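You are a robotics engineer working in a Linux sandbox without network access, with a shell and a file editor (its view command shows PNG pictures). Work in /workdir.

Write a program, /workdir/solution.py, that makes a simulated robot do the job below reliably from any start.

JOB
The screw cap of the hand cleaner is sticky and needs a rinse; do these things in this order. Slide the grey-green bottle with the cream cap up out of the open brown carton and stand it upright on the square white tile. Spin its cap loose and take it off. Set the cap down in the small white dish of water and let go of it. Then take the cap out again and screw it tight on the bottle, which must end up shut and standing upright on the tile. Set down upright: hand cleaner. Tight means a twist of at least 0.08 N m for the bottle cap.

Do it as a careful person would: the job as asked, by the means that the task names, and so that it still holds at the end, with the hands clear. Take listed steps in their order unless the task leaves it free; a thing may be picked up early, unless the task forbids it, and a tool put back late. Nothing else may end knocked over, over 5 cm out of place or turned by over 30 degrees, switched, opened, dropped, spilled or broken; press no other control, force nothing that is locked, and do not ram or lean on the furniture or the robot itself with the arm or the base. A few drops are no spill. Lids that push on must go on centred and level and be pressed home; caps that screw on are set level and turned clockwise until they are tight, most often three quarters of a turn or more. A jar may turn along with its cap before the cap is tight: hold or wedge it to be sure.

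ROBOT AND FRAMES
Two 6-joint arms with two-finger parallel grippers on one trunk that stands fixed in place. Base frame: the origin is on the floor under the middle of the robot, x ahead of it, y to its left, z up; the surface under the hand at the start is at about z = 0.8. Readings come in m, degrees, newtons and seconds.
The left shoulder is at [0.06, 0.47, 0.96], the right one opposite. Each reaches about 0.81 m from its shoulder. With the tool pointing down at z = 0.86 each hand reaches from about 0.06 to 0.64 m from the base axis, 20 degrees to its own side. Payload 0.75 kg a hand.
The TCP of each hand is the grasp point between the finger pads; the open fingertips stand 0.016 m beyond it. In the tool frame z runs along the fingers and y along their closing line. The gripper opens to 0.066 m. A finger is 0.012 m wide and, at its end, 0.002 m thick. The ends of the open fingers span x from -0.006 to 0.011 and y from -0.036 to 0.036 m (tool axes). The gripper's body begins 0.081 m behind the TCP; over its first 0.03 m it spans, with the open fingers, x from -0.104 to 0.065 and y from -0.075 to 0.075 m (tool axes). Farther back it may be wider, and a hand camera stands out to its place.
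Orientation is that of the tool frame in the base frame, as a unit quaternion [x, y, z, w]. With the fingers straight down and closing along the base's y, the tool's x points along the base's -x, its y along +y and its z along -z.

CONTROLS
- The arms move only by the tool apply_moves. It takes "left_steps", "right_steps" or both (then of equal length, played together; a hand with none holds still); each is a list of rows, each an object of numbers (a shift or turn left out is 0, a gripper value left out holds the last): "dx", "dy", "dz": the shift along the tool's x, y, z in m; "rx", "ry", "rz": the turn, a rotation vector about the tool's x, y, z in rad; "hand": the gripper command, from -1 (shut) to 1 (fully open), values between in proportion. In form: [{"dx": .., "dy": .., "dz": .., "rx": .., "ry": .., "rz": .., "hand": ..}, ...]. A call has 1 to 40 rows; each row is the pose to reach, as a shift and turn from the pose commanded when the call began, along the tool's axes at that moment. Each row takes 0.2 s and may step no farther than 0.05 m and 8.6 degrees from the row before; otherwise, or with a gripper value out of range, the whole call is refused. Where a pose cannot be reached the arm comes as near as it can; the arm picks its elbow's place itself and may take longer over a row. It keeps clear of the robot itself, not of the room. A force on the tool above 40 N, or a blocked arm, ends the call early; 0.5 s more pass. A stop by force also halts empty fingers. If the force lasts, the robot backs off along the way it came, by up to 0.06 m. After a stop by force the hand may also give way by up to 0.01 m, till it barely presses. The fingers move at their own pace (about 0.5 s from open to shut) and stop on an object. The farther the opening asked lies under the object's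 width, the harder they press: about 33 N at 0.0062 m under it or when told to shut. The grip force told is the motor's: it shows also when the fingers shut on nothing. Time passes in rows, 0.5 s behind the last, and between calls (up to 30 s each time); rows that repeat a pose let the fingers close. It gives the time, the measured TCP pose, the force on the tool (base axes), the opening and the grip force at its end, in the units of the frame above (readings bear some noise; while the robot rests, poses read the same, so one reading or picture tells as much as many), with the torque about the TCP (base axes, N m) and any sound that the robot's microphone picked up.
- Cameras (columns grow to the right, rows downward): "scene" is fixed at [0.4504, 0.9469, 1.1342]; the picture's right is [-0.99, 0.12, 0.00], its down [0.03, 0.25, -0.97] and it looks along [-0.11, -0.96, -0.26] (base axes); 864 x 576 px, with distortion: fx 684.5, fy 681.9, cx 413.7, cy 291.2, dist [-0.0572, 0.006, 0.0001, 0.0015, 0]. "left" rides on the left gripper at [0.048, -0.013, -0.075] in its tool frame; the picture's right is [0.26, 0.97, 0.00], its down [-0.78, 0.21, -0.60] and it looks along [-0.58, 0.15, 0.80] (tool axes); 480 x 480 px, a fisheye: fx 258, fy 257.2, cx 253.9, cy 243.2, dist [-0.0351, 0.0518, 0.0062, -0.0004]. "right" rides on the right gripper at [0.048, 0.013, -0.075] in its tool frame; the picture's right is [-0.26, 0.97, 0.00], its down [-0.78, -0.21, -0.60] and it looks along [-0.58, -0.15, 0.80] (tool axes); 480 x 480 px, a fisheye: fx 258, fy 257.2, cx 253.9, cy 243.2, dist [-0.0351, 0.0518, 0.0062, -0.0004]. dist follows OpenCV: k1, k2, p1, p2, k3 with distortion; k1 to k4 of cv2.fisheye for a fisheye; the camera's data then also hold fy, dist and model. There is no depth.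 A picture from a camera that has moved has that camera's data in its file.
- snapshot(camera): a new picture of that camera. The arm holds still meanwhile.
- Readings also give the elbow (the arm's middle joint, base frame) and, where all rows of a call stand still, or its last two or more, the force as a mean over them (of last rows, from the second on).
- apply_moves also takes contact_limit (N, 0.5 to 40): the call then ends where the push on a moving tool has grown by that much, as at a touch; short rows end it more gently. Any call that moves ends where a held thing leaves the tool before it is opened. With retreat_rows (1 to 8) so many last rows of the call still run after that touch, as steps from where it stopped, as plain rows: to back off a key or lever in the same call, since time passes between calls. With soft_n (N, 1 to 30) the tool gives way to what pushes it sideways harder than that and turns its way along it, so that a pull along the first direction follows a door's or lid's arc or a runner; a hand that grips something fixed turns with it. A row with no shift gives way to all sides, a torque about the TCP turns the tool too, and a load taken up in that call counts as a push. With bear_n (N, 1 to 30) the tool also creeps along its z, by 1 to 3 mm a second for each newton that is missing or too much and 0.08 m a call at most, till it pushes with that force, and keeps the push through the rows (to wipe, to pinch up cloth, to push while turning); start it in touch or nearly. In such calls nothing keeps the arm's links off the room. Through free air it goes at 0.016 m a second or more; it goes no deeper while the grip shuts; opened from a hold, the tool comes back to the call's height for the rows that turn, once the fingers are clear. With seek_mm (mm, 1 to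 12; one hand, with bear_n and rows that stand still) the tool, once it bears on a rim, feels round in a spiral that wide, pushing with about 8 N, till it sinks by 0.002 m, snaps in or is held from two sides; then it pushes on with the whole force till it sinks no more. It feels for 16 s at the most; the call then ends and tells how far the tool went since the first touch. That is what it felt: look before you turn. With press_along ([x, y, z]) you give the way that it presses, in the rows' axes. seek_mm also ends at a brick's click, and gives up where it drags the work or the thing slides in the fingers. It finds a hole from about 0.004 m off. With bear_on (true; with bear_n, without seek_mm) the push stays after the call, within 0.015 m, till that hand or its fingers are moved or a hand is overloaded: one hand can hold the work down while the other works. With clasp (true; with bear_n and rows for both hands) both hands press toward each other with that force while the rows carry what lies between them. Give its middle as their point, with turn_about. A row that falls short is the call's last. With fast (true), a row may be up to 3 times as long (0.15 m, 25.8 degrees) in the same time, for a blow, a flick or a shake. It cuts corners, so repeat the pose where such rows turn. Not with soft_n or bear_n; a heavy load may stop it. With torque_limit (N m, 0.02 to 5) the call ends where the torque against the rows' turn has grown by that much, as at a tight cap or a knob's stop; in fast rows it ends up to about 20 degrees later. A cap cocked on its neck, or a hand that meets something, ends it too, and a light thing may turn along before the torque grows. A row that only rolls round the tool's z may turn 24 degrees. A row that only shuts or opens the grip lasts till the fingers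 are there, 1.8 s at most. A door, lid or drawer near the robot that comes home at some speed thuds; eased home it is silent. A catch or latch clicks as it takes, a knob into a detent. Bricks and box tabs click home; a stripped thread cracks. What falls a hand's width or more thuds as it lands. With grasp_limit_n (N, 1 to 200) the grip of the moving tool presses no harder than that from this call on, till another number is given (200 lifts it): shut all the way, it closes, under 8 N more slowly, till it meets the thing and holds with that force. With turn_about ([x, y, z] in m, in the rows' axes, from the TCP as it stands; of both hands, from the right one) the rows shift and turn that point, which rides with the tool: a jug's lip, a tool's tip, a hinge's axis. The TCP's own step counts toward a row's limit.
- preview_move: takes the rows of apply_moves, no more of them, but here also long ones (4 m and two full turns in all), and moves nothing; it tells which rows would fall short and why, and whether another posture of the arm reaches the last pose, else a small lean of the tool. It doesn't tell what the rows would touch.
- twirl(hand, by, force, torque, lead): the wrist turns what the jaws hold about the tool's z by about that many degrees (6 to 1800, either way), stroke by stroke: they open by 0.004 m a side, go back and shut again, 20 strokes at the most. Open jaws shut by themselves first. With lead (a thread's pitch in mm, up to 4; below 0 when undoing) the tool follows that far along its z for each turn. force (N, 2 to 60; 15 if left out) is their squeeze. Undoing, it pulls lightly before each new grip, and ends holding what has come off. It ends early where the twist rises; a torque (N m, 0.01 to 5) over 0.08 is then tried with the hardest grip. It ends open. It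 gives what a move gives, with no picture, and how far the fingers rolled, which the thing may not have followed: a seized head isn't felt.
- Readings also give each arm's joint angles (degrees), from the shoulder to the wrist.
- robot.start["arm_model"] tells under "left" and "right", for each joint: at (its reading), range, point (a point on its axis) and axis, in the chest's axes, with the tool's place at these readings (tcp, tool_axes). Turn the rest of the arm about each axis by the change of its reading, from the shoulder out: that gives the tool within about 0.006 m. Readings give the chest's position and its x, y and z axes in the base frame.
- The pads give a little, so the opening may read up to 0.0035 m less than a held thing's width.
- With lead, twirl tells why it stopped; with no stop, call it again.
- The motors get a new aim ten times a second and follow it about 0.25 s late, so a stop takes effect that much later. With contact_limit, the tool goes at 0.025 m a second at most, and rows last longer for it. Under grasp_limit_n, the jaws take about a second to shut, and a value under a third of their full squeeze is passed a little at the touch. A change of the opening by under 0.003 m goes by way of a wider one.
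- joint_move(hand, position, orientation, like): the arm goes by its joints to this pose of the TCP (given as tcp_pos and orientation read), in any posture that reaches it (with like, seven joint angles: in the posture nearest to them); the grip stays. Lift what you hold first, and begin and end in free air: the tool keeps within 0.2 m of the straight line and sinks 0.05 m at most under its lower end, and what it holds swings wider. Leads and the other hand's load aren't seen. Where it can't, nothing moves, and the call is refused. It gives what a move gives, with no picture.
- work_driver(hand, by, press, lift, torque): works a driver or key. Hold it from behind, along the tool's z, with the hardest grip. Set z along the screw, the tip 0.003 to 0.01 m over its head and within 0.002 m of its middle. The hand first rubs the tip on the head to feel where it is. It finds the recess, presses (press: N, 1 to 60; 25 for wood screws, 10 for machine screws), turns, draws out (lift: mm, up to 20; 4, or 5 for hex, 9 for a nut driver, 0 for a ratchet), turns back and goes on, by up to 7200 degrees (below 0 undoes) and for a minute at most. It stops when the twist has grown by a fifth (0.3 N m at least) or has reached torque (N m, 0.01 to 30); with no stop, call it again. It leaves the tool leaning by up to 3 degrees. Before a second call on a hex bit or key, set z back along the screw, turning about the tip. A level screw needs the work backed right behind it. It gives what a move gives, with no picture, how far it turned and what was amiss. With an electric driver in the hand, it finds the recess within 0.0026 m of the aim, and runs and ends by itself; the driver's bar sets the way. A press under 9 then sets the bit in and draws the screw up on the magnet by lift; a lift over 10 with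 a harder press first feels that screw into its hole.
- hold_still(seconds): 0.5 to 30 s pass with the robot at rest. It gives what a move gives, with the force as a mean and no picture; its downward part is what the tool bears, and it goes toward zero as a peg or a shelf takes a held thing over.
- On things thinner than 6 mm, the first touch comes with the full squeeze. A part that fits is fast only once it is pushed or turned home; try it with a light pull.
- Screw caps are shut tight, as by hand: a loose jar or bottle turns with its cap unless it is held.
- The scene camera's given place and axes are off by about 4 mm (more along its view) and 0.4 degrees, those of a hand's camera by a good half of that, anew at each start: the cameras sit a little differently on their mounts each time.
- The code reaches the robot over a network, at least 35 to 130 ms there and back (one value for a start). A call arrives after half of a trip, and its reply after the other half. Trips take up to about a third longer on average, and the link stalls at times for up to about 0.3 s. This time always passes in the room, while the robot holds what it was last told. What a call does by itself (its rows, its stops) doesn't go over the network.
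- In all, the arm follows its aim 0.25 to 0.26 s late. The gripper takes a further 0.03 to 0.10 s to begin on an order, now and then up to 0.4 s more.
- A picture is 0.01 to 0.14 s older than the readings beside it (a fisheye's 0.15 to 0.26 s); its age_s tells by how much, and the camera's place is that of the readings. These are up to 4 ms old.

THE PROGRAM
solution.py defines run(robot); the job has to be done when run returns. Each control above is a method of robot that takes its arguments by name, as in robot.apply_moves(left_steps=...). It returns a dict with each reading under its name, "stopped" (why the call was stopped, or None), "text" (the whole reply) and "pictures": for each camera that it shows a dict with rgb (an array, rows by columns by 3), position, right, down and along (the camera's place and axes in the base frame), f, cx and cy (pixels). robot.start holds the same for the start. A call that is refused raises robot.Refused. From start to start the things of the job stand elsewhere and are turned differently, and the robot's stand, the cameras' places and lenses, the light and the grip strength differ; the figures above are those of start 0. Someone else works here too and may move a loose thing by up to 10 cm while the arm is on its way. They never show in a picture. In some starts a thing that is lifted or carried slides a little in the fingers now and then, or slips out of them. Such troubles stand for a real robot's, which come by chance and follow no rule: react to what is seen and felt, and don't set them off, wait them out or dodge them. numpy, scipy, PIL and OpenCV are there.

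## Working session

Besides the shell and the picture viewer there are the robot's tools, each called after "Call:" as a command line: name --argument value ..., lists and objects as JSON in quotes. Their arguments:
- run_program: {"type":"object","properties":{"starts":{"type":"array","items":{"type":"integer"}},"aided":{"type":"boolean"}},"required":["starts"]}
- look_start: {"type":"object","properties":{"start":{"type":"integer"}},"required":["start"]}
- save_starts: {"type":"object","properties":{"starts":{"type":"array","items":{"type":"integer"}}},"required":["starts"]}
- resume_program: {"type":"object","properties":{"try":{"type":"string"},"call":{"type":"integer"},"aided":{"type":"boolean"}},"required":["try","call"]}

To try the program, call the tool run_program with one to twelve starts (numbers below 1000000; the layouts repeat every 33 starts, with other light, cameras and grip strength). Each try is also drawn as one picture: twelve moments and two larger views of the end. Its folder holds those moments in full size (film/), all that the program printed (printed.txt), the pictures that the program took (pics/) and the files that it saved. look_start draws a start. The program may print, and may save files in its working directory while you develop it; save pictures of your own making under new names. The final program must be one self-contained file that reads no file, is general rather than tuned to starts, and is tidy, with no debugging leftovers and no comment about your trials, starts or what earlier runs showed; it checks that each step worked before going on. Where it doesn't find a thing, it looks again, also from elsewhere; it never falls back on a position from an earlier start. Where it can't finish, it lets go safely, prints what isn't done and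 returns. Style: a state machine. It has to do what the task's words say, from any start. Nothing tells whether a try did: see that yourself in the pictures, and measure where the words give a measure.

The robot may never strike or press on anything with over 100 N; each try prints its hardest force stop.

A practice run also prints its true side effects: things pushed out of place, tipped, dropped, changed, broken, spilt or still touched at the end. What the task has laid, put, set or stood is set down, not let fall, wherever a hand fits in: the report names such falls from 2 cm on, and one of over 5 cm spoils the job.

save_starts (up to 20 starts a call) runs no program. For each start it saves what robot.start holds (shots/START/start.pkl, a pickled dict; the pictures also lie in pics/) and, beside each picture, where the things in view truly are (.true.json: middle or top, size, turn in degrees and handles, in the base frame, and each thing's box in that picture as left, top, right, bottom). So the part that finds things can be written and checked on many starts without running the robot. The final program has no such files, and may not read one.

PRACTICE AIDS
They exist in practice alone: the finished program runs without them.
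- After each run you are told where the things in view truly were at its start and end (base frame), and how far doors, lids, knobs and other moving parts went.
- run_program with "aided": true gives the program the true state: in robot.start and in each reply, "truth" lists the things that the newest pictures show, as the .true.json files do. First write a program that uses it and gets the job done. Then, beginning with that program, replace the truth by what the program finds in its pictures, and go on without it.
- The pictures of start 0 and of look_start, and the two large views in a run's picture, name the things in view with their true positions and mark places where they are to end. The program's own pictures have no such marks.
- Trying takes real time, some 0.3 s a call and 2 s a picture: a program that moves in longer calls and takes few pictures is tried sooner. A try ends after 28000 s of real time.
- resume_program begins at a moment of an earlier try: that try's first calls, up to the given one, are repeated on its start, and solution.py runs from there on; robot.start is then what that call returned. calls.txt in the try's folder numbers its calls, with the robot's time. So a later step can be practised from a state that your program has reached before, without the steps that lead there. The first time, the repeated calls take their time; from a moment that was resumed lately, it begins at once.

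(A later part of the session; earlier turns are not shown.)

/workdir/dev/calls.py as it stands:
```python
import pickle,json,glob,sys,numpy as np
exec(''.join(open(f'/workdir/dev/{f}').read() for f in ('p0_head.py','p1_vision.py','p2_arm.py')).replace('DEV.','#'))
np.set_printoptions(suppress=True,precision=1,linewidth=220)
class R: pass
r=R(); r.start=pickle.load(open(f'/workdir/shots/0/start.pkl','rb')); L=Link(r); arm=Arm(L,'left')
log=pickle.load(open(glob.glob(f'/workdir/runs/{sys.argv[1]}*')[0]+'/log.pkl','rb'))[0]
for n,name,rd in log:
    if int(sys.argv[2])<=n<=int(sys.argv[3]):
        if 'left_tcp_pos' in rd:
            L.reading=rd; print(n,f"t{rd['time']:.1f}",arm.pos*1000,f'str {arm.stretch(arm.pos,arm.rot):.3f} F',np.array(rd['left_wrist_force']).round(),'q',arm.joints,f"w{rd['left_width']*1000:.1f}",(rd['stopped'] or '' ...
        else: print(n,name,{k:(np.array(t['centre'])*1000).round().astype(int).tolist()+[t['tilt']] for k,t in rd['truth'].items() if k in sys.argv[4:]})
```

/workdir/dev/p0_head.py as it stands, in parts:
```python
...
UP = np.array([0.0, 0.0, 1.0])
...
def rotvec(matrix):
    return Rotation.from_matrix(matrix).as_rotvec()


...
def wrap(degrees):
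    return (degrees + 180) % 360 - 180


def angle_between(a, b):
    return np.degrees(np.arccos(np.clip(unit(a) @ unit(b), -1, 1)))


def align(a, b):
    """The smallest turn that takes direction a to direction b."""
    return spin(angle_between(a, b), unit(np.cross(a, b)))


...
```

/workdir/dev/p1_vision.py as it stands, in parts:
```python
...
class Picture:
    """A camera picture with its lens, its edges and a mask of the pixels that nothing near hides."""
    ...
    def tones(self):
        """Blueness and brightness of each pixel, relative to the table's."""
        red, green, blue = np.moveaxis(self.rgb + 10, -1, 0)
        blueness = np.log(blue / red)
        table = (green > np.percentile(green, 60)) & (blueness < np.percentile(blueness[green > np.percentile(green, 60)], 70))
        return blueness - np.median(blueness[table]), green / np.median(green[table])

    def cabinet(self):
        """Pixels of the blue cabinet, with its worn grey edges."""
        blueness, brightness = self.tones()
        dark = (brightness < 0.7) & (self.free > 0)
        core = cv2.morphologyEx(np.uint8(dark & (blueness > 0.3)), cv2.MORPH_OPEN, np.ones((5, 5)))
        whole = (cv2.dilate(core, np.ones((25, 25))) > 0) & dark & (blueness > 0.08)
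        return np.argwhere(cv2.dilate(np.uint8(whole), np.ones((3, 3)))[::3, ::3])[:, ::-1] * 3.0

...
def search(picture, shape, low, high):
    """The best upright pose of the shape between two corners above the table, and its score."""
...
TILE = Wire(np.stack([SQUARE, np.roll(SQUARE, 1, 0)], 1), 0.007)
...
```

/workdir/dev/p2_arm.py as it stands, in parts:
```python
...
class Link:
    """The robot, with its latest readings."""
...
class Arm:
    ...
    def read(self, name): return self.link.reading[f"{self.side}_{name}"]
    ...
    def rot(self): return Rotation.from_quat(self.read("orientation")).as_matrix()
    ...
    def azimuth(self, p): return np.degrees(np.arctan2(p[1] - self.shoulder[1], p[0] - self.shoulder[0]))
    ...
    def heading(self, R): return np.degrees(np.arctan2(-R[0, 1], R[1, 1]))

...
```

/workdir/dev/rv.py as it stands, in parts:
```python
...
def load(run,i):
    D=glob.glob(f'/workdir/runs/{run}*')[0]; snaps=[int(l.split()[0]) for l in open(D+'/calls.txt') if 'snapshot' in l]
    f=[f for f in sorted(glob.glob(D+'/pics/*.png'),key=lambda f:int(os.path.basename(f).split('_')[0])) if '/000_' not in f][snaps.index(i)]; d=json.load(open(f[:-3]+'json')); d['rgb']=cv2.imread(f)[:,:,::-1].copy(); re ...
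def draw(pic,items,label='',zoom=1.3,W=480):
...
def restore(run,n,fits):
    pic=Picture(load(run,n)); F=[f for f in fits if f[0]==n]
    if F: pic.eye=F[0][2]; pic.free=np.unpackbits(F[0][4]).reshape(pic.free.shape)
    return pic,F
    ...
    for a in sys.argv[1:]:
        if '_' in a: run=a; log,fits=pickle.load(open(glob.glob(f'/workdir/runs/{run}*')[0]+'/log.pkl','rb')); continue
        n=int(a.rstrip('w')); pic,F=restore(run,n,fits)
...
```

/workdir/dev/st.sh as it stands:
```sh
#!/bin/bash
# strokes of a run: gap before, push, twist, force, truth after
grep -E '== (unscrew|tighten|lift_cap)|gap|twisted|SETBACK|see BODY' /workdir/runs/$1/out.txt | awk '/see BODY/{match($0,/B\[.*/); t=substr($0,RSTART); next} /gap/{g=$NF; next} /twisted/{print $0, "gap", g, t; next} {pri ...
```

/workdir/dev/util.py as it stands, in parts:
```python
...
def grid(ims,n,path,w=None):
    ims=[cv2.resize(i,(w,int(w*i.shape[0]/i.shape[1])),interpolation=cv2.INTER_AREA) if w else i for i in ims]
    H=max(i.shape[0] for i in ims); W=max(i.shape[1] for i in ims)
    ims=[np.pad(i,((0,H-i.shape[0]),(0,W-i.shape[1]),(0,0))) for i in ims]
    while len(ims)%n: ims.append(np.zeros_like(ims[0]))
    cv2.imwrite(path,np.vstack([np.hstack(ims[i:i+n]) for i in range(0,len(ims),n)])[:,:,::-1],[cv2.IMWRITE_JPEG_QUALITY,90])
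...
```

View /workdir/v/a.jpg

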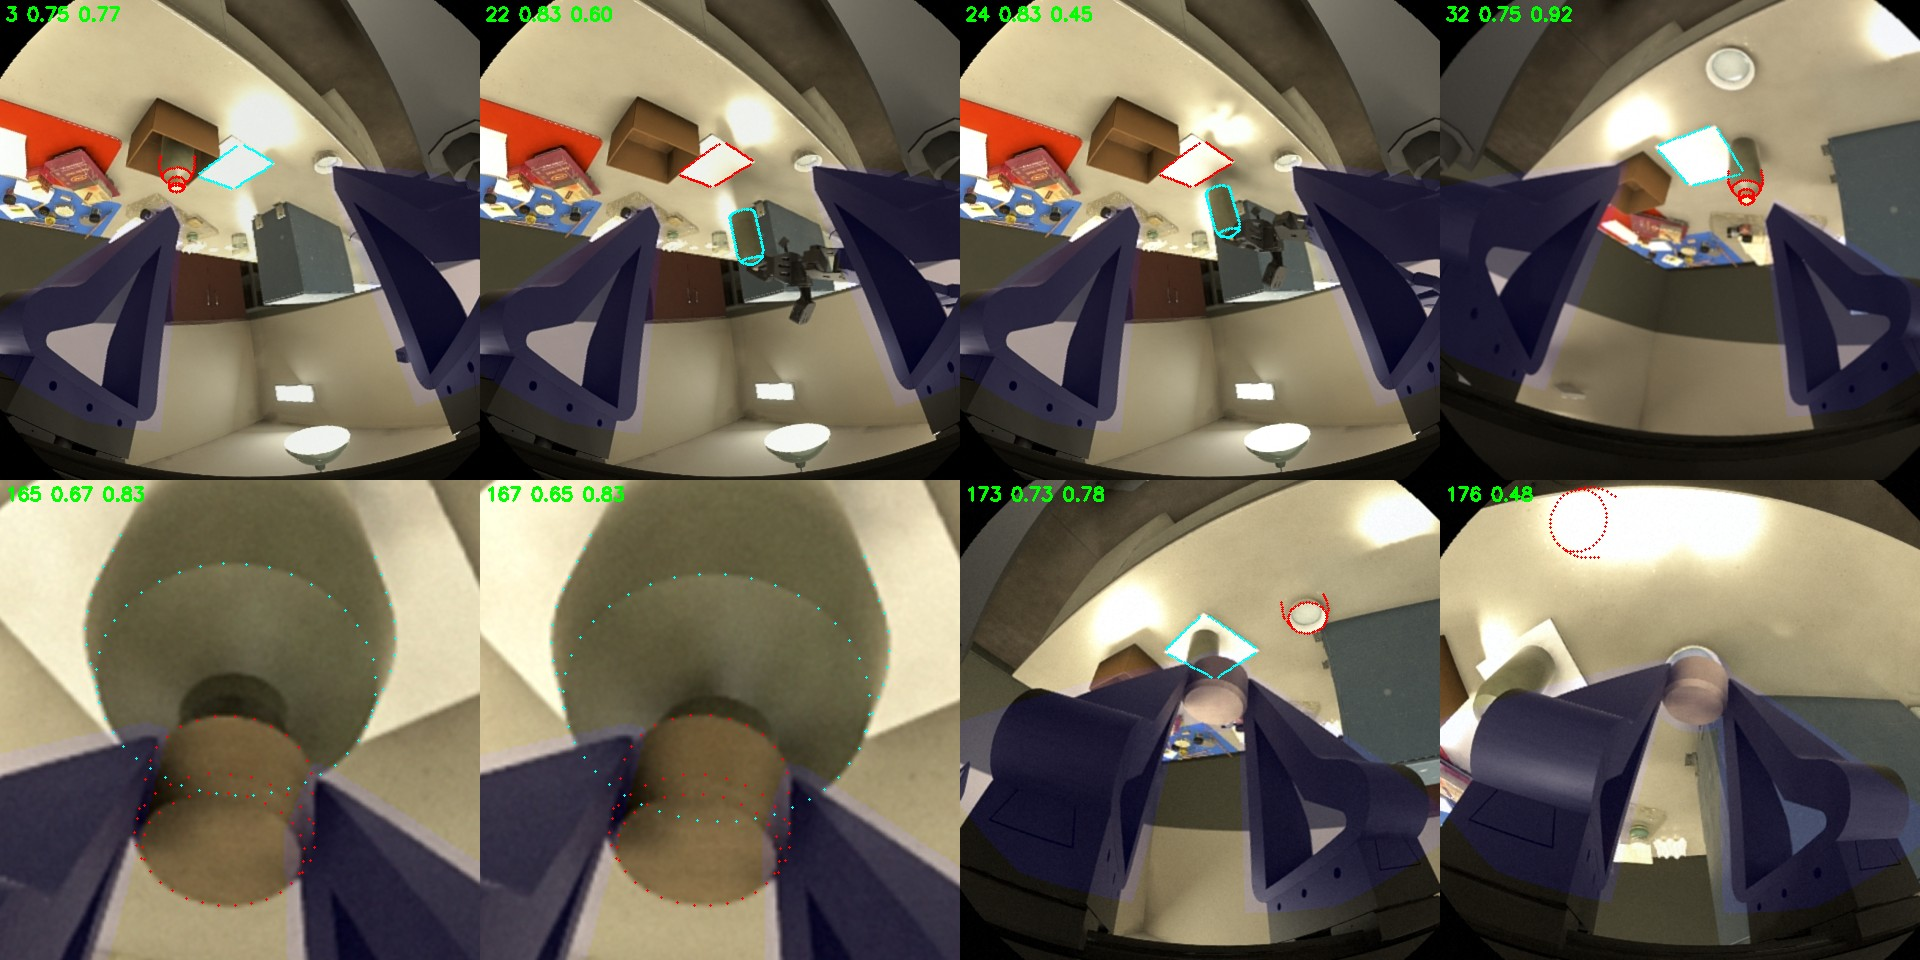

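```bash
cd /workdir && cat > dev/t20.py <<'E'
import pickle,glob,numpy as np,sys
exec(''.join(open(f'/workdir/dev/{f}').read() for f in ('p0_head.py','p1_vision.py','p2_arm.py')).replace('DEV.','#'))
np.set_printoptions(suppress=True,precision=1,linewidth=220)
class R: pass
r=R(); r.start=pickle.load(open(f'/workdir/shots/0/start.pkl','rb')); L=Link(r); arm=Arm(L,'left')
for run in sorted(glob.glob(f'/workdir/runs/{sys.argv[1]}*')):
    log,fits=pickle.load(open(run+'/log.pkl','rb')); T={n:r['truth'] for n,name,r in log if 'truth' in r}; R_={n:r for n,name,r in log if 'left_tcp_pos' in r}; G={}
    for f in fits:
        if f[1]=='BODY' and f[0]-1 in R_:
            L.reading=R_[f[0]-1]
            if np.linalg.norm(arm.pos-f[5])>0.02: continue
            roll=wrap(arm.heading(arm.rot)-arm.azimuth(f[5])); key=int(np.round(roll/36))
            G.setdefault(key,[]).append(np.r_[(f[5]-T[f[0]]['bottle']['centre']-[0,0,0.067])*1000,np.degrees(rotvec(align(UP,f[6][:,2])))[:2],angle_between(-arm.rot[:,2],f[6][:,2])])
    print(run[-7:],*[f'| roll {k*36}: {np.median(G[k],0)}' for k in sorted(G)])
E
python dev/t20.py 017; awk -F'[][]' '$2>=113 && $2<=147' runs/017_start10/out.txt | cut -c1-165; cd dev; python calls.py 017_start10 120 146 dish cap | cut -c1-150
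```

```text
_start1 | roll -36: [ 2.  -0.2 -2.3  1.   0.2  0.7] | roll 0: [ 0.8 -0.3 -2.1  0.4  0.   0.5] | roll 36: [ 0.2 -0.  -2.2 -0.2  0.2  0.6]
start10 | roll -36: [-0.   0.9  7.6 -4.1 -0.3 19.3] | roll 0: [-2.4  0.6  3.5 -3.7  1.4 16. ]
start13 | roll -36: [ 1.8 -1.6  1.2 -1.2  0.7 23.2] | roll 0: [ 0.9 -1.6  0.5 -1.8  0.7 15.1] | roll 36: [-0.7 -1.2 -0.6 -2.2  0.7 19.9]
start14 | roll -36: [ 2.6  1.9 -2.7  2.5 -0.1 11.4] | roll 0: [ 2.1  2.6 -2.   2.   0.   6.5] | roll 36: [ 1.4  1.9 -1.6  1.7  0.1 10.2]
start19 | roll -36: [-2.   2.6  2.  -1.4  4.1  6.6] | roll 0: [-1.7  3.7  1.4 -1.5  3.6  1.3] | roll 36: [-1.4  4.7  0.4 -2.2  3.9  4.5] | roll 108: [-1.4  4.4  2.7 -1.4  3.9  7. ]
start21 | roll -36: [-0.8 -1.1 -3.6  2.9 -1.  18.5] | roll 0: [ 1.1 -0.8 -2.3  2.5 -0.7  9.8] | roll 36: [ 2.2 -0.2 -0.9  2.  -0.7 15.7]
start22 | roll -36: [-0.5 -0.7 -1.   1.3 -1.  12.4] | roll 0: [ 1.4 -1.2 -0.6  1.3 -0.7  8.3] | roll 36: [ 1.8 -0.1  0.3  0.9 -0.5 11.1]
start30 | roll -36: [-0.8 -2.9 -1.3 -1.7  1.3  0.4] | roll 0: [-1.2 -2.3 -1.3 -1.9  1.6  5.8] | roll 36: [-1.5 -1.  -1.3 -2.5  1.3  0.5]
[113] == dip_cap left 218.8
[117]   see DISH 0.89 [565 345 796] tilt [-3.9  0.6] hand [ 22.6  18.9 104.9] [0.571, 0.351, 0.813]
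[121]   see DISH 0.8 [566 349 796] tilt [-3.9  0.5] hand [12.1  4.4 56.1] [0.571, 0.351, 0.813]
[124]   see DISH 0.79 [567 351 797] tilt [-4.5  0.6] hand [ 7.5  5.2 31.4] [0.571, 0.351, 0.813]
[125]   dipped [ 2.   3.7 12.1] [-5.1 -0.7  7.2] 23.8
[127] == fetch_cap left 240.9
[128]   see CAP_TOP 0.82 [568 353 808] tilt [-4.   0.2] hand [13.2  3.8 47.9] B[558 150 871] y122 t0 C[573 354 811] y-14 t0
[132]   see CAP_TOP 0.76 [569 355 808] tilt [-4.   0.2] hand [ 3.1  0.3 26.2] B[558 150 871] y122 t0 C[573 354 811] y-14 t0
[136]   see CAP_TOP 0.75 [568 357 808] tilt [-4.   0.2] hand [-0.8  0.7 13.2] B[558 150 871] y122 t0 C[572 354 812] y-14 t1
[140]   see CAP_TOP 0.79 [569 358 808] tilt [-4.   0.2] hand [-0.9  0.4 13.2] B[558 150 871] y122 t0 C[572 355 812] y-14 t1
[144]   see CAP_TOP 0.76 [569 359 808] tilt [-4.   0.2] hand [-0.6  0.7 13.2] B[558 150 871] y122 t0 C[572 355 812] y-14 t1
[147] == face_bottle left 268.4
120 t231.0 [563.3 351.3 853.2] str 0.503 F [-14.   5.   1.] q [ 17.8  35.2  79.  -13.4  60.4 105.9] w23.8 
121 snap left {'cap': [569, 351, 845, 10], 'dish': [571, 351, 813, 0]}
122 t232.8 [567.8 353.  832.3] str 0.503 F [ 3. -2.  6.] q [ 17.5  37.6  79.1 -13.9  57.7 106.4] w23.8 
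123 t234.2 [568.  352.7 829.6] str 0.503 F [3. 0. 4.] q [ 17.5  37.9  79.1 -13.9  57.4 106.7] w23.8 
124 snap left {'cap': [574, 352, 822, 10], 'dish': [571, 351, 813, 0]}
125 t236.1 [567.4 353.8 821.1] str 0.502 F [-5. -1.  7.] q [ 17.6  38.7  79.5 -14.6  56.6 107.3] w23.8 
126 t238.5 [567.9 354.5 820.8] str 0.502 F [-8.  2.  7.] q [ 17.5  38.8  79.4 -14.8  56.6 107. ] w30.0 
127 t240.9 [566.  357.6 857.7] str 0.506 F [ 0. -1. -8.] q [ 17.1  35.2  78.1 -13.4  61.5 105. ] w31.4 
128 snap left {'cap': [573, 354, 811, 0], 'dish': [570, 352, 813, 0]}
129 t243.0 [566.4 351.2 833.8] str 0.504 F [1. 0. 5.] q [ 17.7  37.6  78.7 -13.8  58.7 106.7] w31.4 
130 t244.4 [566.1 351.8 833.8] str 0.504 F [-16.   5.   0.] q [ 17.7  37.6  78.7 -13.9  58.9 106.5] w31.4 
131 t245.9 [565.6 353.  834.2] str 0.504 F [-15.   4.   0.] q [ 17.6  37.7  78.5 -14.   59.3 106.3] w31.4 
132 snap left {'cap': [573, 354, 811, 0], 'dish': [570, 352, 813, 0]}
133 t247.6 [568.7 352.9 821.1] str 0.504 F [ 4. -2.  8.] q [ 17.5  39.1  78.7 -14.   57.1 106.3] w31.5 
134 t249.0 [568.6 353.  820.8] str 0.504 F [ 6. -2.  9.] q [ 17.6  39.1  78.8 -14.4  57.1 106.7] w31.2 
135 t250.5 [566.9 353.6 820.7] str 0.503 F [ 4. -2.  7.] q [ 17.6  38.9  79.1 -14.4  57.2 106.8] w30.8 
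136 snap left {'cap': [572, 354, 812, 1], 'dish': [569, 353, 814, 1]}
137 t252.2 [566.9 353.8 820.5] str 0.503 F [12. -6. 12.] q [ 17.5  38.9  79.1 -14.4  57.2 106.9] w31.0 
138 t253.6 [566.8 354.1 820.5] str 0.502 F [14. -7. 12.] q [ 17.5  38.8  79.3 -14.3  57.  106.7] w31.0 
139 t255.1 [566.9 354.5 820.5] str 0.501 F [ 8. -5. 12.] q [ 17.3  38.6  79.6 -13.8  56.5 106.2] w30.8 
140 snap left {'cap': [572, 355, 812, 1], 'dish': [569, 353, 814, 1]}
141 t256.7 [567.  354.9 820.5] str 0.500 F [12. -8. 16.] q [ 17.2  38.5  79.9 -13.9  56.1 106.2] w31.0 
142 t258.3 [566.9 355.5 820.5] str 0.499 F [ 8. -7. 14.] q [ 17.2  38.2  80.4 -14.   55.4 106.8] w31.2 
143 t259.7 [567.1 355.8 820.5] str 0.498 F [10. -8. 19.] q [ 17.2  38.1  80.7 -14.2  55.1 106.9] w31.4 
144 snap left {'cap': [572, 355, 812, 1], 'dish': [569, 354, 814, 1]}
145 t261.4 [567.1 357.  820.6] str 0.497 F [ 7. -7. 17.] q [ 17.1  38.   80.8 -14.5  55.  106.9] w23.9 
146 t264.9 [561.7 369.1 885.2] str 0.508 F [ 1. -0. -8.] q [ 16.   32.5  77.2 -13.   66.  103.3] w23.8 
```

```bash
cd /workdir && for s in 21 22 30 1; do echo "#### $s"; dev/st.sh 017_start$s | cut -c1-100; done; awk -F'[][]' '$2>=32 && $2<=66' runs/017_start21/out.txt | cut -c1-165 | grep -v TILE; grep -B4 SETBACK runs/017_start14/out.txt | cut -c1-160
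```

```text
#### 21
[433] == unscrew left 737.3
[439] 11 0.04 [-11.9 14.5 12.7] [-5.3 -0.7 1.5] 23.5 gap 0.2] B549,135 y142 y142
[452] 13 0.03 [-14.5 12.5 16.2] [-5.8 -1.7 -0.1] 24.1 gap 0.3] B547,140 y-164 y-158
[463] 15 0.05 [-18.7 17.2 16. ] [-5.7 1. -1.5] 23.8 gap 0.1] B540,142 y-97 y-92
[474] SETBACK the arm was stopped 
[490] == unscrew left 832.8
[499] 11 -0.04 [-12.9 11.5 11.2] [-1.5 -2.3 2.7] 23.8 gap 0.7] B532,148 y-69 y-7
[509] 4 0.03 [-15.6 14.6 4.1] [-0.9 0.3 2.8] 24.1 gap 1.5] B530,148 y-69 y65
[519] 4 -0.01 [-0.3 1.6 12.6] [-0.2 -1.7 2.9] 23.5 gap 1.8] B528,151 y-63 y137
[528] 4 0.01 [-7.2 7.4 7.1] [-1.1 -1.7 3. ] 24.1 gap 2.6] B527,151 y-62 y-153
[534] 4 -0.04 [-15.6 14.5 3.6] [ 0.1 -2.5 3.1] 23.5 gap 3.2] B526,151 y-62 y-80
[535] == lift_cap left 911.0
[603] == tighten left 1001.9
[617] 5 -0.03 [-19.7 9.8 1. ] [-0.7 3.4 -3.1] 23.5 gap 3.3] B529,151 y-62 y-10
[626] 5 -0.01 [-20. 10.1 1.7] [ 0.2 4.2 -4.3] 24.1 gap 2.6] B526,153 y-66 y-82
[640] 5 0.01 [-4.9 1.9 7.6] [ 0.5 4.1 -3.7] 23.5 gap 2.5] B525,154 y-68 y-154
[647] 5 -0.01 [ 1.2 -2.5 10.7] [-1.3 2.2 -3.4] 24.1 gap ] B525,155 y-68 y133
[662] 14 0.04 [-19.3 12.6 12.1] [ 0. 10.9 -6.4] 23.5 gap 1.2] B523,155 y-72 y60
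[671] 16 0.07 [-20. 12.3 15.2] [-1.5 9.6 -6.7] 23.5 gap ] B521,160 y-117 y-3
#### 22
[44] == unscrew left 93.1
[55] 11 0.01 [-8.4 11.6 13.6] [-0.6 -0.5 2.1] 23.6 gap 0.2] B453,75 y72 y72
[62] 13 0.0 [-11.8 15.4 15.1] [-0.9 0.8 1.6] 23.8 gap 1.1] B453,75 y73 y144
[68] 4 -0.03 [-11.6 13.6 5.6] [-0.6 -1. 1.5] 23.5 gap 1.6] B453,76 y74 y-144
[74] 4 0.04 [-3.9 5.1 10.8] [-0.4 -2. 1.6] 23.6 gap 2.2] B452,76 y74 y-73
[85] 4 -0.07 [-9.8 14.1 5.4] [0.3 0.6 0.7] 23.5 gap 2.7] B452,75 y75 y0
[99] 4 -0.02 [-12.3 14.7 3.3] [-1.1 -0.8 1. ] 23.6 gap 3.3] B451,77 y77 y71
[100] == lift_cap left 194.6
[156] == tighten left 282.9
[164] 5 0.02 [-15.3 12.6 4.4] [ 1.3 1.7 -1.8] 23.1 gap 3.] B447,78 y78 y155
[171] 5 -0.01 [-9.9 7.6 5.7] [-0.2 1.4 -1.7] 24.0 gap 2.5] B448,78 y77 y83
[181] 5 0.01 [-13.2 11.2 7.7] [ 0.1 1. -2.3] 23.1 gap 1.9] B447,79 y75 y11
[187] 14 -0.02 [-14. 11.4 14.1] [ 0.3 1.9 -2. ] 23.6 gap ] B446,80 y75 y-62
[192] 16 0.1 [-14.4 13.8 14.2] [ 0. 1.4 -2.3] 23.8 gap 0.6] B446,79 y74 y-134
[197] SETBACK the arm was stopped 
[213] == tighten left 392.2
[227] 14 0.21 [-16.4 14.9 14.6] [-1.1 2.8 -2. ] 23.1 gap ] B446,79 y76 y153
[238] 16 0.02 [-15.5 16.3 13.5] [ 2.5 6.8 -5.4] 23.1 gap -0.1] B444,82 y8 y85
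#### 30
[45] == unscrew left 87.7
[49] 11 0.11 [-3.9 3.9 15.8] [ 1.7 2.3 -0.6] 23.4 gap 0.1] B427,147 y76 y76
[56] 13 0.1 [-1.6 2.2 16.7] [ 1.7 3. -3.5] 23.8 gap 0.6] B426,147 y77 y148
[70] 4 0.06 [ 7.2 -4.2 16. ] [2.2 2.1 0. ] 23.4 gap 1.4] B427,148 y77 y-142
[79] 4 0.05 [-7.4 7.3 6.4] [-0.3 2. -0.1] 23.8 gap 1.9] B426,148 y77 y-70
[88] 4 0.07 [ 8.7 -5.6 16.9] [ 1.6 1.1 -0.4] 23.4 gap 2.5] B425,149 y78 y3
[95] 4 0.0 [-10.2 8.6 4.8] [ 0.8 3.4 -0.1] 23.8 gap ] B425,149 y78 y70
[96] == lift_cap left 176.2
[160] == tighten left 270.8
[166] 5 0.02 [ 2.9 -2.6 13.1] [-0.3 0.3 -0.6] 23.8 gap 3.1] B425,152 y79 y139
[172] 5 0.07 [-4. 2.7 7.8] [ 0.3 -0.2 -0.5] 23.0 gap 2.5] B425,153 y79 y68
[179] 5 0.02 [-2.9 1.8 10.9] [-0.7 -0.7 -0.8] 24.1 gap 1.9] B425,152 y79 y-4
[185] 5 0.0 [ 9.1 -7.1 16.6] [-0.3 -1.1 -1.2] 23.0 gap 1.4] B425,153 y78 y-74
[191] 14 0.03 [-0.7 -0.4 17.6] [-2.3 0.6 -0.9] 23.8 gap 0.8] B425,152 y78 y-146
[200] 16 0.23 [ 4.1 -2.4 24.9] [-0.4 3.3 -3.9] 23.0 gap 0.2] B424,154 y76 y141
[209] 18 0.23 [-1.1 1.3 22.3] [ 0.7 3.7 -4.9] 23.4 gap 0.1] B424,157 y41 y86
#### 1
[41] == unscrew left 82.5
[46] 11 0.1 [ 2.5 -3.1 22.1] [0.8 1.5 0.3] 23.6 gap -0.3] B417,113 y76 y76
[53] 13 0.06 [ 11.2 -11.2 27.1] [ 1.9 1.4 -0.1] 23.8 gap 0.3] B417,114 y76 y148
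[60] 4 0.02 [-6.2 5.7 8.4] [1.1 1.7 0.1] 23.6 gap 1.1] B418,114 y77 y-140
[67] 4 0.05 [ 1.6 0. 13.4] [ 1.2 0.3 -0.3] 23.4 gap 1.5] B418,115 y77 y-68
[74] 4 0.06 [ 1. -0.3 14.8] [0.8 1.5 0.5] 23.8 gap 2.2] B419,114 y78 y6
[80] 4 0.05 [ 3.3 -3.3 14.7] [ 0.2 0. -0.4] 23.2 gap 2.7] B419,115 y78 y77
[81] == lift_cap left 162.5
[141] == tighten left 252.0
[151] 5 0.07 [ 10.2 -10.4 17.4] [ 0.4 -1.6 -1. ] 23.2 gap 2.6] B420,115 y78 y153
[157] 5 0.06 [-11.2 11.7 5.1] [-0.8 1.1 -0.6] 23.8 gap ] B421,115 y79 y83
[164] 5 0.07 [-6.3 5.7 10.7] [-0.5 -1.2 -0.6] 23.2 gap 1.4] B420,116 y77 y11
[171] 14 0.0 [ 4.6 -5.1 23. ] [-1.8 -1.2 -1.7] 23.8 gap 0.9] B420,115 y77 y-61
[182] 16 0.15 [ 6.3 -6.9 24.8] [-0.6 -0.5 -2.8] 23.8 gap 0.2] B420,116 y77 y-134
[187] 18 0.28 [-8.5 7.4 21.7] [-0.3 2.1 -1.8] 23.6 gap -0.4] B420,116 y76 y159
[204] 18 0.25 [-4.8 4.5 19.9] [-1.8 1.7 -3.8] 23.2 gap -0.4] B421,120 y15 y89
[32]   scan BOTTLE 0.75 [584 222 927] tilt [-2.6  1.3] hand [-116.4  122.5  315.3] B[582 213 868] y97 t6 C[583 221 934] y97 t6
[32]   off tile 115.63 true [   1.5 -107.2]
[32] == pick_bottle left 63.5
[35]   scan BOTTLE 0.82 [589 223 932] tilt [-3.2  0.2] hand [ 27.4   1.  187.4] B[582 213 868] y97 t6 C[583 221 934] y97 t6
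[38]   see BOTTLE 0.83 [584 218 933] tilt [-3.2  0.2] hand [12.5 -6.  66.5] B[582 213 868] y97 t6 C[583 221 934] y97 t6
[41]   see BOTTLE 0.77 [584 217 934] tilt [-3.2  0.4] hand [ 4.  -1.4 22.1] B[582 213 868] y97 t6 C[583 221 934] y97 t6
[46]   see BOTTLE 0.72 [584 217 933] tilt [-3.3  0.5] hand [ 7.1 -0.3  9.8] B[582 213 868] y97 t6 C[583 221 934] y97 t6
[49]   see BOTTLE 0.74 [584 217 933] tilt [-3.3  0.5] hand [6.  0.2 9.6] B[582 213 868] y97 t6 C[583 221 934] y97 t6
[50] == lift_bottle left 95.8
[51]   lift 23.5 [-1.3  2.4 23. ] 484.2
[52]   lift 23.5 [ -0.5   7.4 103.6] 510.95
[53]   see BOTTLE 0.75 [ 583  225 1038] tilt [-3.3  0.2] hand [5.7 0.4 9.2] B[581 220 972] y97 t7 C[ 582  227 1038] y97 t7
[53] == stand_bottle left 99.8
[55]   see WHOLE_BODY 0.63 [ 558  150 1048] tilt [-4.8 -1.3] hand [ 1.7 11.5  4.4] B[553 133 975] y99 t6 C[ 554  140 1042] y99 t6
[55]   miss [ 5.1 71.4 -0. ] true [  -0.8    4.7 -172. ] stretch 537.07
[57]   see WHOLE_BODY 0.48 [568 226 947] tilt [-6. -3.] hand [18.5 18.6 29.9] B[560 205 906] y100 t7 C[561 214 972] y100 t7
[57]   miss [ 18.5 -16.9  -0. ] true [  -7.8  -67.3 -103. ] stretch 473.37
[59]   see WHOLE_BODY 0.45 [581 208 962] tilt [-5.8 -3.4] hand [ 8.3 15.  12.5] B[577 189 901] y99 t7 C[578 196 967] y99 t7
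[59]   miss [ 4.1  3.1 -0. ] true [-24.6 -50.4 -98. ] stretch 494.76
[60]   down 12.0 [ 1.2 -2.3 15.8] [ 2.5 -3.4  4.1]
[61]   down 3.0 [ 1.5 -0.1  2.7] [ 1.1 -1.8  3.3]
[62]   down -3.0 [ 2.8 -0.4  1.4] [ 7.2 -4.8 10.2]
[65] == survey left 119.5
[13]   see BOTTLE 0.76 [497 -64 935] tilt [ 1.9 -1.6] hand [ 6.3 -0.1 23.4] B[495 -62 869] y66 t0 C[495 -62 936] y66 t0
[17]   see BOTTLE 0.79 [497 -64 934] tilt [ 2.1 -1.5] hand [ 6.2 -0.4  8.6] B[495 -62 869] y66 t0 C[495 -62 936] y66 t0
[18] == lift_bottle left 43.4
[19]   lift 0.0 [-1.6 -0.4 31. ] 524.61
[19] SETBACK the bottle slipped out of the fingers 
--
[40]   see BOTTLE 0.82 [496 -60 934] tilt [ 2.  -1.4] hand [6.2 0.2 9.3] B[494 -59 869] y72 t0 C[494 -59 936] y72 t0
[41] == lift_bottle left 86.5
[42]   lift 23.3 [-2.6 -1.  20.3] 522.66
[43]   lift 0.0 [ -4.   -2.6 113.4] 542.72
[43] SETBACK the bottle slipped out of the fingers 
```

```bash
cd /workdir/dev && python - <<'E'
s=open('p1_vision.py').read()
s=s.replace('''    def cabinet(self):''','''    def hide_carton(self):
        blueness, brightness = self.tones()
        brown = cv2.morphologyEx(np.uint8((blueness < -0.3) & (brightness < 0.85)), cv2.MORPH_OPEN, np.ones((3, 3)))
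        self.free[cv2.dilate(brown, cv2.getStructuringElement(cv2.MORPH_ELLIPSE, (11, 11))) > 0] = 0
        self.fields = {}

    def cabinet(self):''')
open('p1_vision.py','w').write(s)
E
cat > t21.py <<'E'
from rv import *
np.set_printoptions(suppress=True,precision=0,linewidth=200)
ims=[]
def test(pic,true,label):
    out=[]
    for k in range(2):
        if k: pic.hide_carton()
        pos,rot,sc=search(pic,TILE,(0.28,-0.28,0.806),(0.7,0.56))
        out+=[f'{sc:.2f}',(pos-true)*1000,np.degrees(rotvec(align(UP,rot[:,2])))[:2]] if sc else ['none']
    print(label,*out,flush=True)
    if sc: ims.append(draw(pic,[(TILE,pos,rot)],f'{label} {sc:.2f}',2.6,320))
if sys.argv[1]=='a':
  for run in sorted(glob.glob('/workdir/runs/017*')):
    run=os.path.basename(run); log,fits=pickle.load(open(f'/workdir/runs/{run}/log.pkl','rb')); T={n:r['truth'] for n,name,r in log if 'truth' in r}
    for n in sorted({f[0] for f in fits if f[1]=='TILE'})[:3:2]:
        pic,F=restore(run,n,fits); test(pic,np.add(T[n]['tile']['centre'],[0,0,0.003]),f'{run[9:]}:{n}')
else:
  for n in (5,10,13,16,23,28,30,31):
    S=pickle.load(open(f'/workdir/shots/{n}/start.pkl','rb')); T={}
    for f in glob.glob(f'/workdir/shots/{n}/pics/*.true.json'):
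        d=json.load(open(f)); d=d if isinstance(d,list) else d.get('things',d.get('truth'))
        for t in d:
            if 'centre' in t: T[t['name']]=np.array(t['centre'])
    test(Picture(S['pictures']['scene']),T['baking tile']+[0,0,0.003],f's{n}')
grid(ims,4,f'/workdir/v/{sys.argv[1]}.jpg')
E
python t21.py b > /tmp/b.txt & python t21.py a; wait; cat /tmp/b.txt; python -c "
import cv2,numpy as np; cv2.imwrite('/workdir/v/a.jpg',np.vstack([cv2.imread('/workdir/v/a.jpg'),cv2.imread('/workdir/v/b.jpg')]))"
```

```text
1:3 0.91 [160.  53.  -3.] [2. 1.] 0.96 [161.  53.  -3.] [4. 2.]
1:24 none none
10:3 0.92 [-13.  17.  -3.] [2. 1.] 0.97 [-22.   6.   7.] [2. 3.]
10:22 0.67 [-17.  13.   1.] [0. 1.] 0.66 [-19.   9.   3.] [4. 3.]
13:3 0.62 [ 11.   4. -19.] [ 2. -1.] 0.72 [ 11.   4. -18.] [ 2. -1.]
13:38 none none
14:3 0.55 [ 14. -20. -14.] [-3. -2.] 0.77 [ 15. -20. -14.] [-3. -1.]
14:26 0.58 [ 17. -18. -16.] [-2. -1.] 0.80 [ 14. -22. -12.] [-3. -1.]
19:3 0.58 [37. 36.  7.] [ 3. -6.] 0.77 [31. 28. 15.] [ 2. -5.]
19:23 0.64 [36. 33.  9.] [ 3. -6.] 0.84 [32. 29. 13.] [ 2. -5.]
21:3 0.77 [ 26.  52. -16.] [-7. -3.] 0.80 [19. 27. -9.] [ 2. -3.]
21:24 0.82 [ 22.  48. -13.] [-7. -4.] 0.86 [11. 22. -2.] [ 0. -2.]
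22:3 0.68 [ 12.   2. -11.] [ 1. -1.] 0.74 [ 11.   1. -10.] [ 0. -1.]
22:26 0.88 [-6. -3. -4.] [-0.  0.] 0.88 [-6. -3. -4.] [-0.  0.]
30:3 0.85 [-15.   0.  -8.] [3. 6.] 0.85 [-15.   0.  -8.] [3. 6.]
30:25 0.70 [ -4. -15.  14.] [-1. -0.] 0.70 [ -4. -15.  14.] [-1. -0.]
s5 0.64 [-38.  63. -24.] [-2.  2.] 0.78 [-34.  27. -22.] [-2.  2.]
s10 0.72 [-10.  14.  -5.] [0. 1.] 0.83 [-8.  9. -2.] [0. 0.]
s13 0.70 [-16.  11. -14.] [0. 1.] 0.90 [-17.  12. -14.] [0. 1.]
s16 0.71 [-11.  10.  -7.] [0. 1.] 0.85 [-6.  2.  0.] [0. 0.]
s23 0.81 [-13.  18. -20.] [-1.  2.] 0.92 [ 7. -3. -0.] [-0. -0.]
s28 none 0.27 [ -95. -119.   -0.] [3. 6.]
s30 none none
s31 0.81 [ 1.  4. -2.] [1. 0.] 0.98 [ 2.  1. -0.] [0. 0.]
```

View /workdir/v/a.jpg

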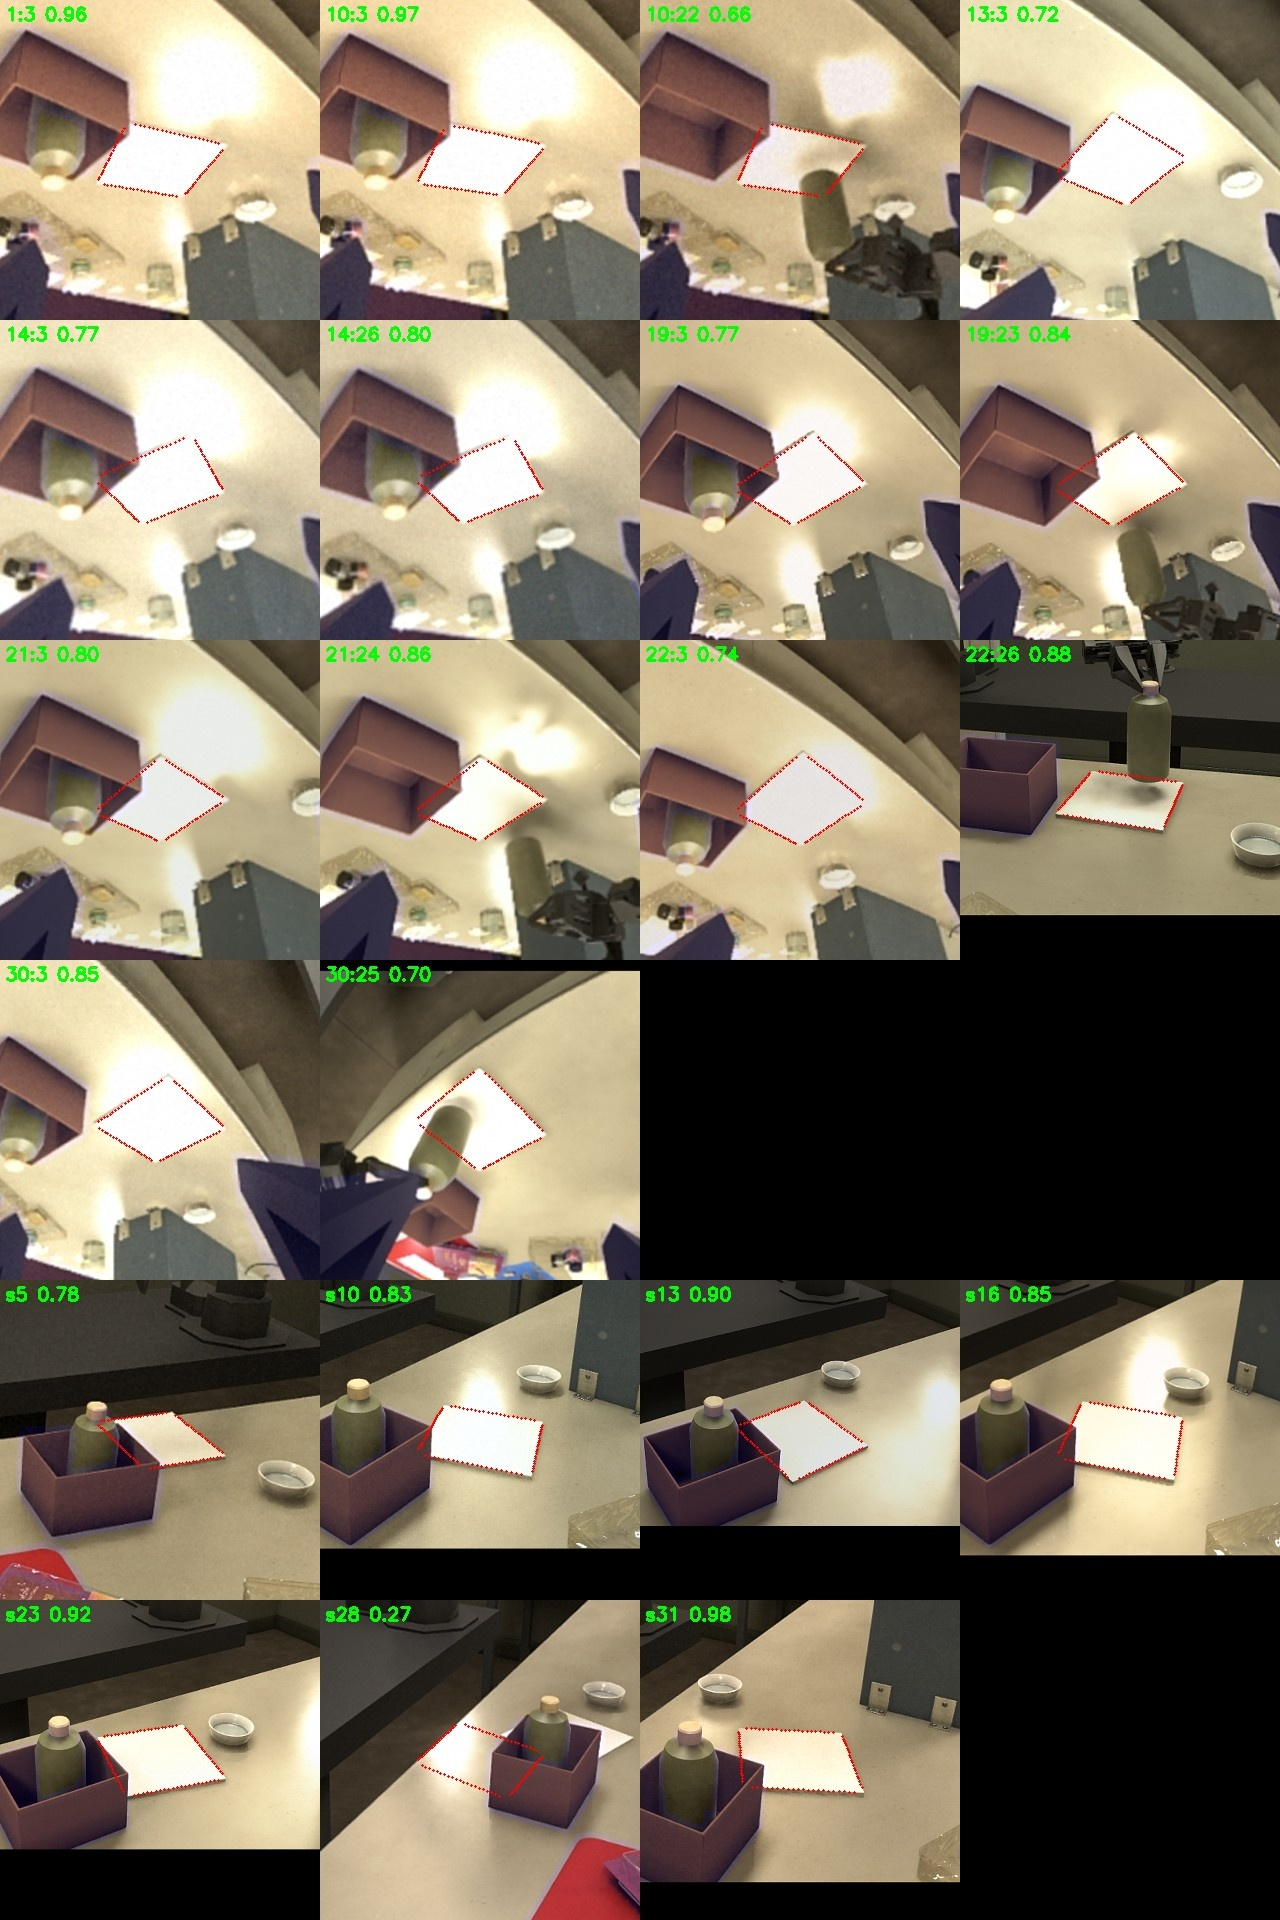

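```bash
cd /workdir/dev && sed -i "s|D=glob.glob(f'/workdir/runs/{run}\*')\[0\]|D=f'/workdir/runs/{run}'|; s|glob.glob(f'/workdir/runs/{run}\*')\[0\]+'/log.pkl'|f'/workdir/runs/{run}/log.pkl'|" rv.py && sed -i "s|glob.glob(f'/workdir/runs/{sys.argv\[1\]}\*')\[0\]+'/log.pkl'|f'/workdir/runs/{sys.argv[1]}/log.pkl'|" calls.py; for s in 1 13 22; do awk -F'[][]' '$2>=20 && $2<=40' ../runs/017_start$s/out.txt | grep -E 'TILE|WHOLE|miss|scan' | cut -c1-150; done; python rv.py 017_start13 23w 26w 38w 017_start22 23w 25w 017_start1 22w 24w 32w 2>&1 | tail -1
```

```text
[22]   scan TILE 0.66 [418 103 804] tilt [ 3.3 -1.2] hand [207.8   9.7 136.2] [0.421, 0.102, 0.803]
[22]   see WHOLE_BODY 0.85 [ 399   87 1036] tilt [ 2.3 -0.3] hand [16.6 -3.6  2.7] B[399  99 977] y75 t1 C[ 397   99 1044] y75 t1
[22]   miss [12.6  4.1 -0. ] true [  19.9    5.1 -174. ] stretch 542.95
[24]   scan TILE 0.62 [420 100 801] tilt [ 0.3 -1.2] hand [155.3  -1.1  90.9] [0.421, 0.102, 0.803]
[24]   see WHOLE_BODY 0.71 [408 101 964] tilt [ 0.7 -1.3] hand [17.1  1.7  3.3] B[409 108 904] y75 t0 C[409 108 971] y75 t0
[24]   miss [ 4.8  3.3 -0. ] true [   7.5   -1.4 -101. ] stretch 533.05
[32]   scan BOTTLE 0.78 [418 104 928] tilt [ 1.1 -1.2] hand [-128.1   33.6  369.1] B[417 113 871] y76 t0 C[417 113 938] y76 t0
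[32]   scan TILE 0.77 [420 100 801] tilt [-0.  -0.7] hand [-52.8  29.3 471.2] [0.421, 0.102, 0.803]
[35]   scan BOTTLE 0.88 [419 113 935] tilt [0.3 0.1] hand [11.3  7.1 82. ] B[417 113 871] y76 t0 C[417 113 938] y76 t0
[23]   scan TILE 0.65 [518  45 815] tilt [-1.9  1.2] hand [229.2 -49.6  56.2] [0.512, 0.056, 0.803]
[23]   see WHOLE_BODY 0.63 [ 505   78 1051] tilt [-2.1  0.2] hand [ -1.8 -12.5  10.7] B[498  85 978] y71 t1 C[ 497   85 1045] y71 t1
[23]   miss [-10.6   0.9  -0. ] true [ -14.5   -3.6 -175. ] stretch 547.33
[25]   scan TILE nothing
[26]   scan TILE nothing
[26]   miss [  2.2 -19.7  -0. ] true [  -5.5   -7.6 -102. ] stretch 532.49
[28]   scan TILE nothing
[29]   scan TILE nothing
[29]   miss [-0.6  0.4 -0. ] true [ -6.5  14.4 -89. ] stretch 516.24
[38]   scan BOTTLE 0.8 [502  52 940] tilt [-2.  -0.3] hand [-137.9  -61.3  358.9] B[490  69 871] y71 t0 C[490  69 938] y71 t0
[38]   scan TILE 0.69 [525  37 807] tilt [-3.6 -1. ] hand [-60.7 -87.9 467.8] [0.512, 0.056, 0.803]
[23]   scan TILE 0.6 [487  51 794] tilt [ 1.9 -0.4] hand [241.1 -25.4 103.3] [0.485, 0.046, 0.803]
[23]   see WHOLE_BODY 0.64 [ 471   74 1035] tilt [ 1.2 -0.9] hand [17.4 -3.2 10.8] B[473  77 978] y72 t1 C[ 472   77 1045] y72 t1
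[23]   miss [-8.9 -1.3 -0. ] true [ -11.9   -1.2 -175. ] stretch 545.55
[25]   scan TILE nothing
[26]   scan TILE 0.88 [477  43 801] tilt [-0.5  0.2] hand [163.1 -37.8  70.2] [0.485, 0.046, 0.803]
[26]   see WHOLE_BODY 0.75 [461  77 965] tilt [-0.2  1.3] hand [10.  -2.5  8.6] B[462  78 899] y72 t1 C[462  78 966] y72 t1
[26]   miss [-8.3 -3.3 -0. ] true [ -1.7  -2.9 -96. ] stretch 524.76
[34]   scan BOTTLE 0.79 [455  72 923] tilt [ 1.8 -0.8] hand [-122.9  -14.6  364.4] B[453  75 871] y72 t0 C[453  75 938] y72 t0
[34]   scan TILE 0.6 [493  46 784] tilt [ 3.4 -3.2] hand [-41.9 -59.6 477.8] [0.485, 0.046, 0.803]
[35]   scan BOTTLE 0.58 [462  80 928] tilt [-1.5  0.3] hand [-134.   -15.5  366.8] B[453  75 871] y72 t0 C[453  75 938] y72 t0
[35]   scan TILE 0.75 [495  47 795] tilt [ 0.1 -1.8] hand [-49.5 -60.9 469.2] [0.485, 0.046, 0.803]
[38]   scan BOTTLE 0.9 [456  76 936] tilt [ 1.4 -0.7] hand [19.6 -9.  77.4] B[453  75 871] y72 t0 C[453  75 938] y72 t0
```

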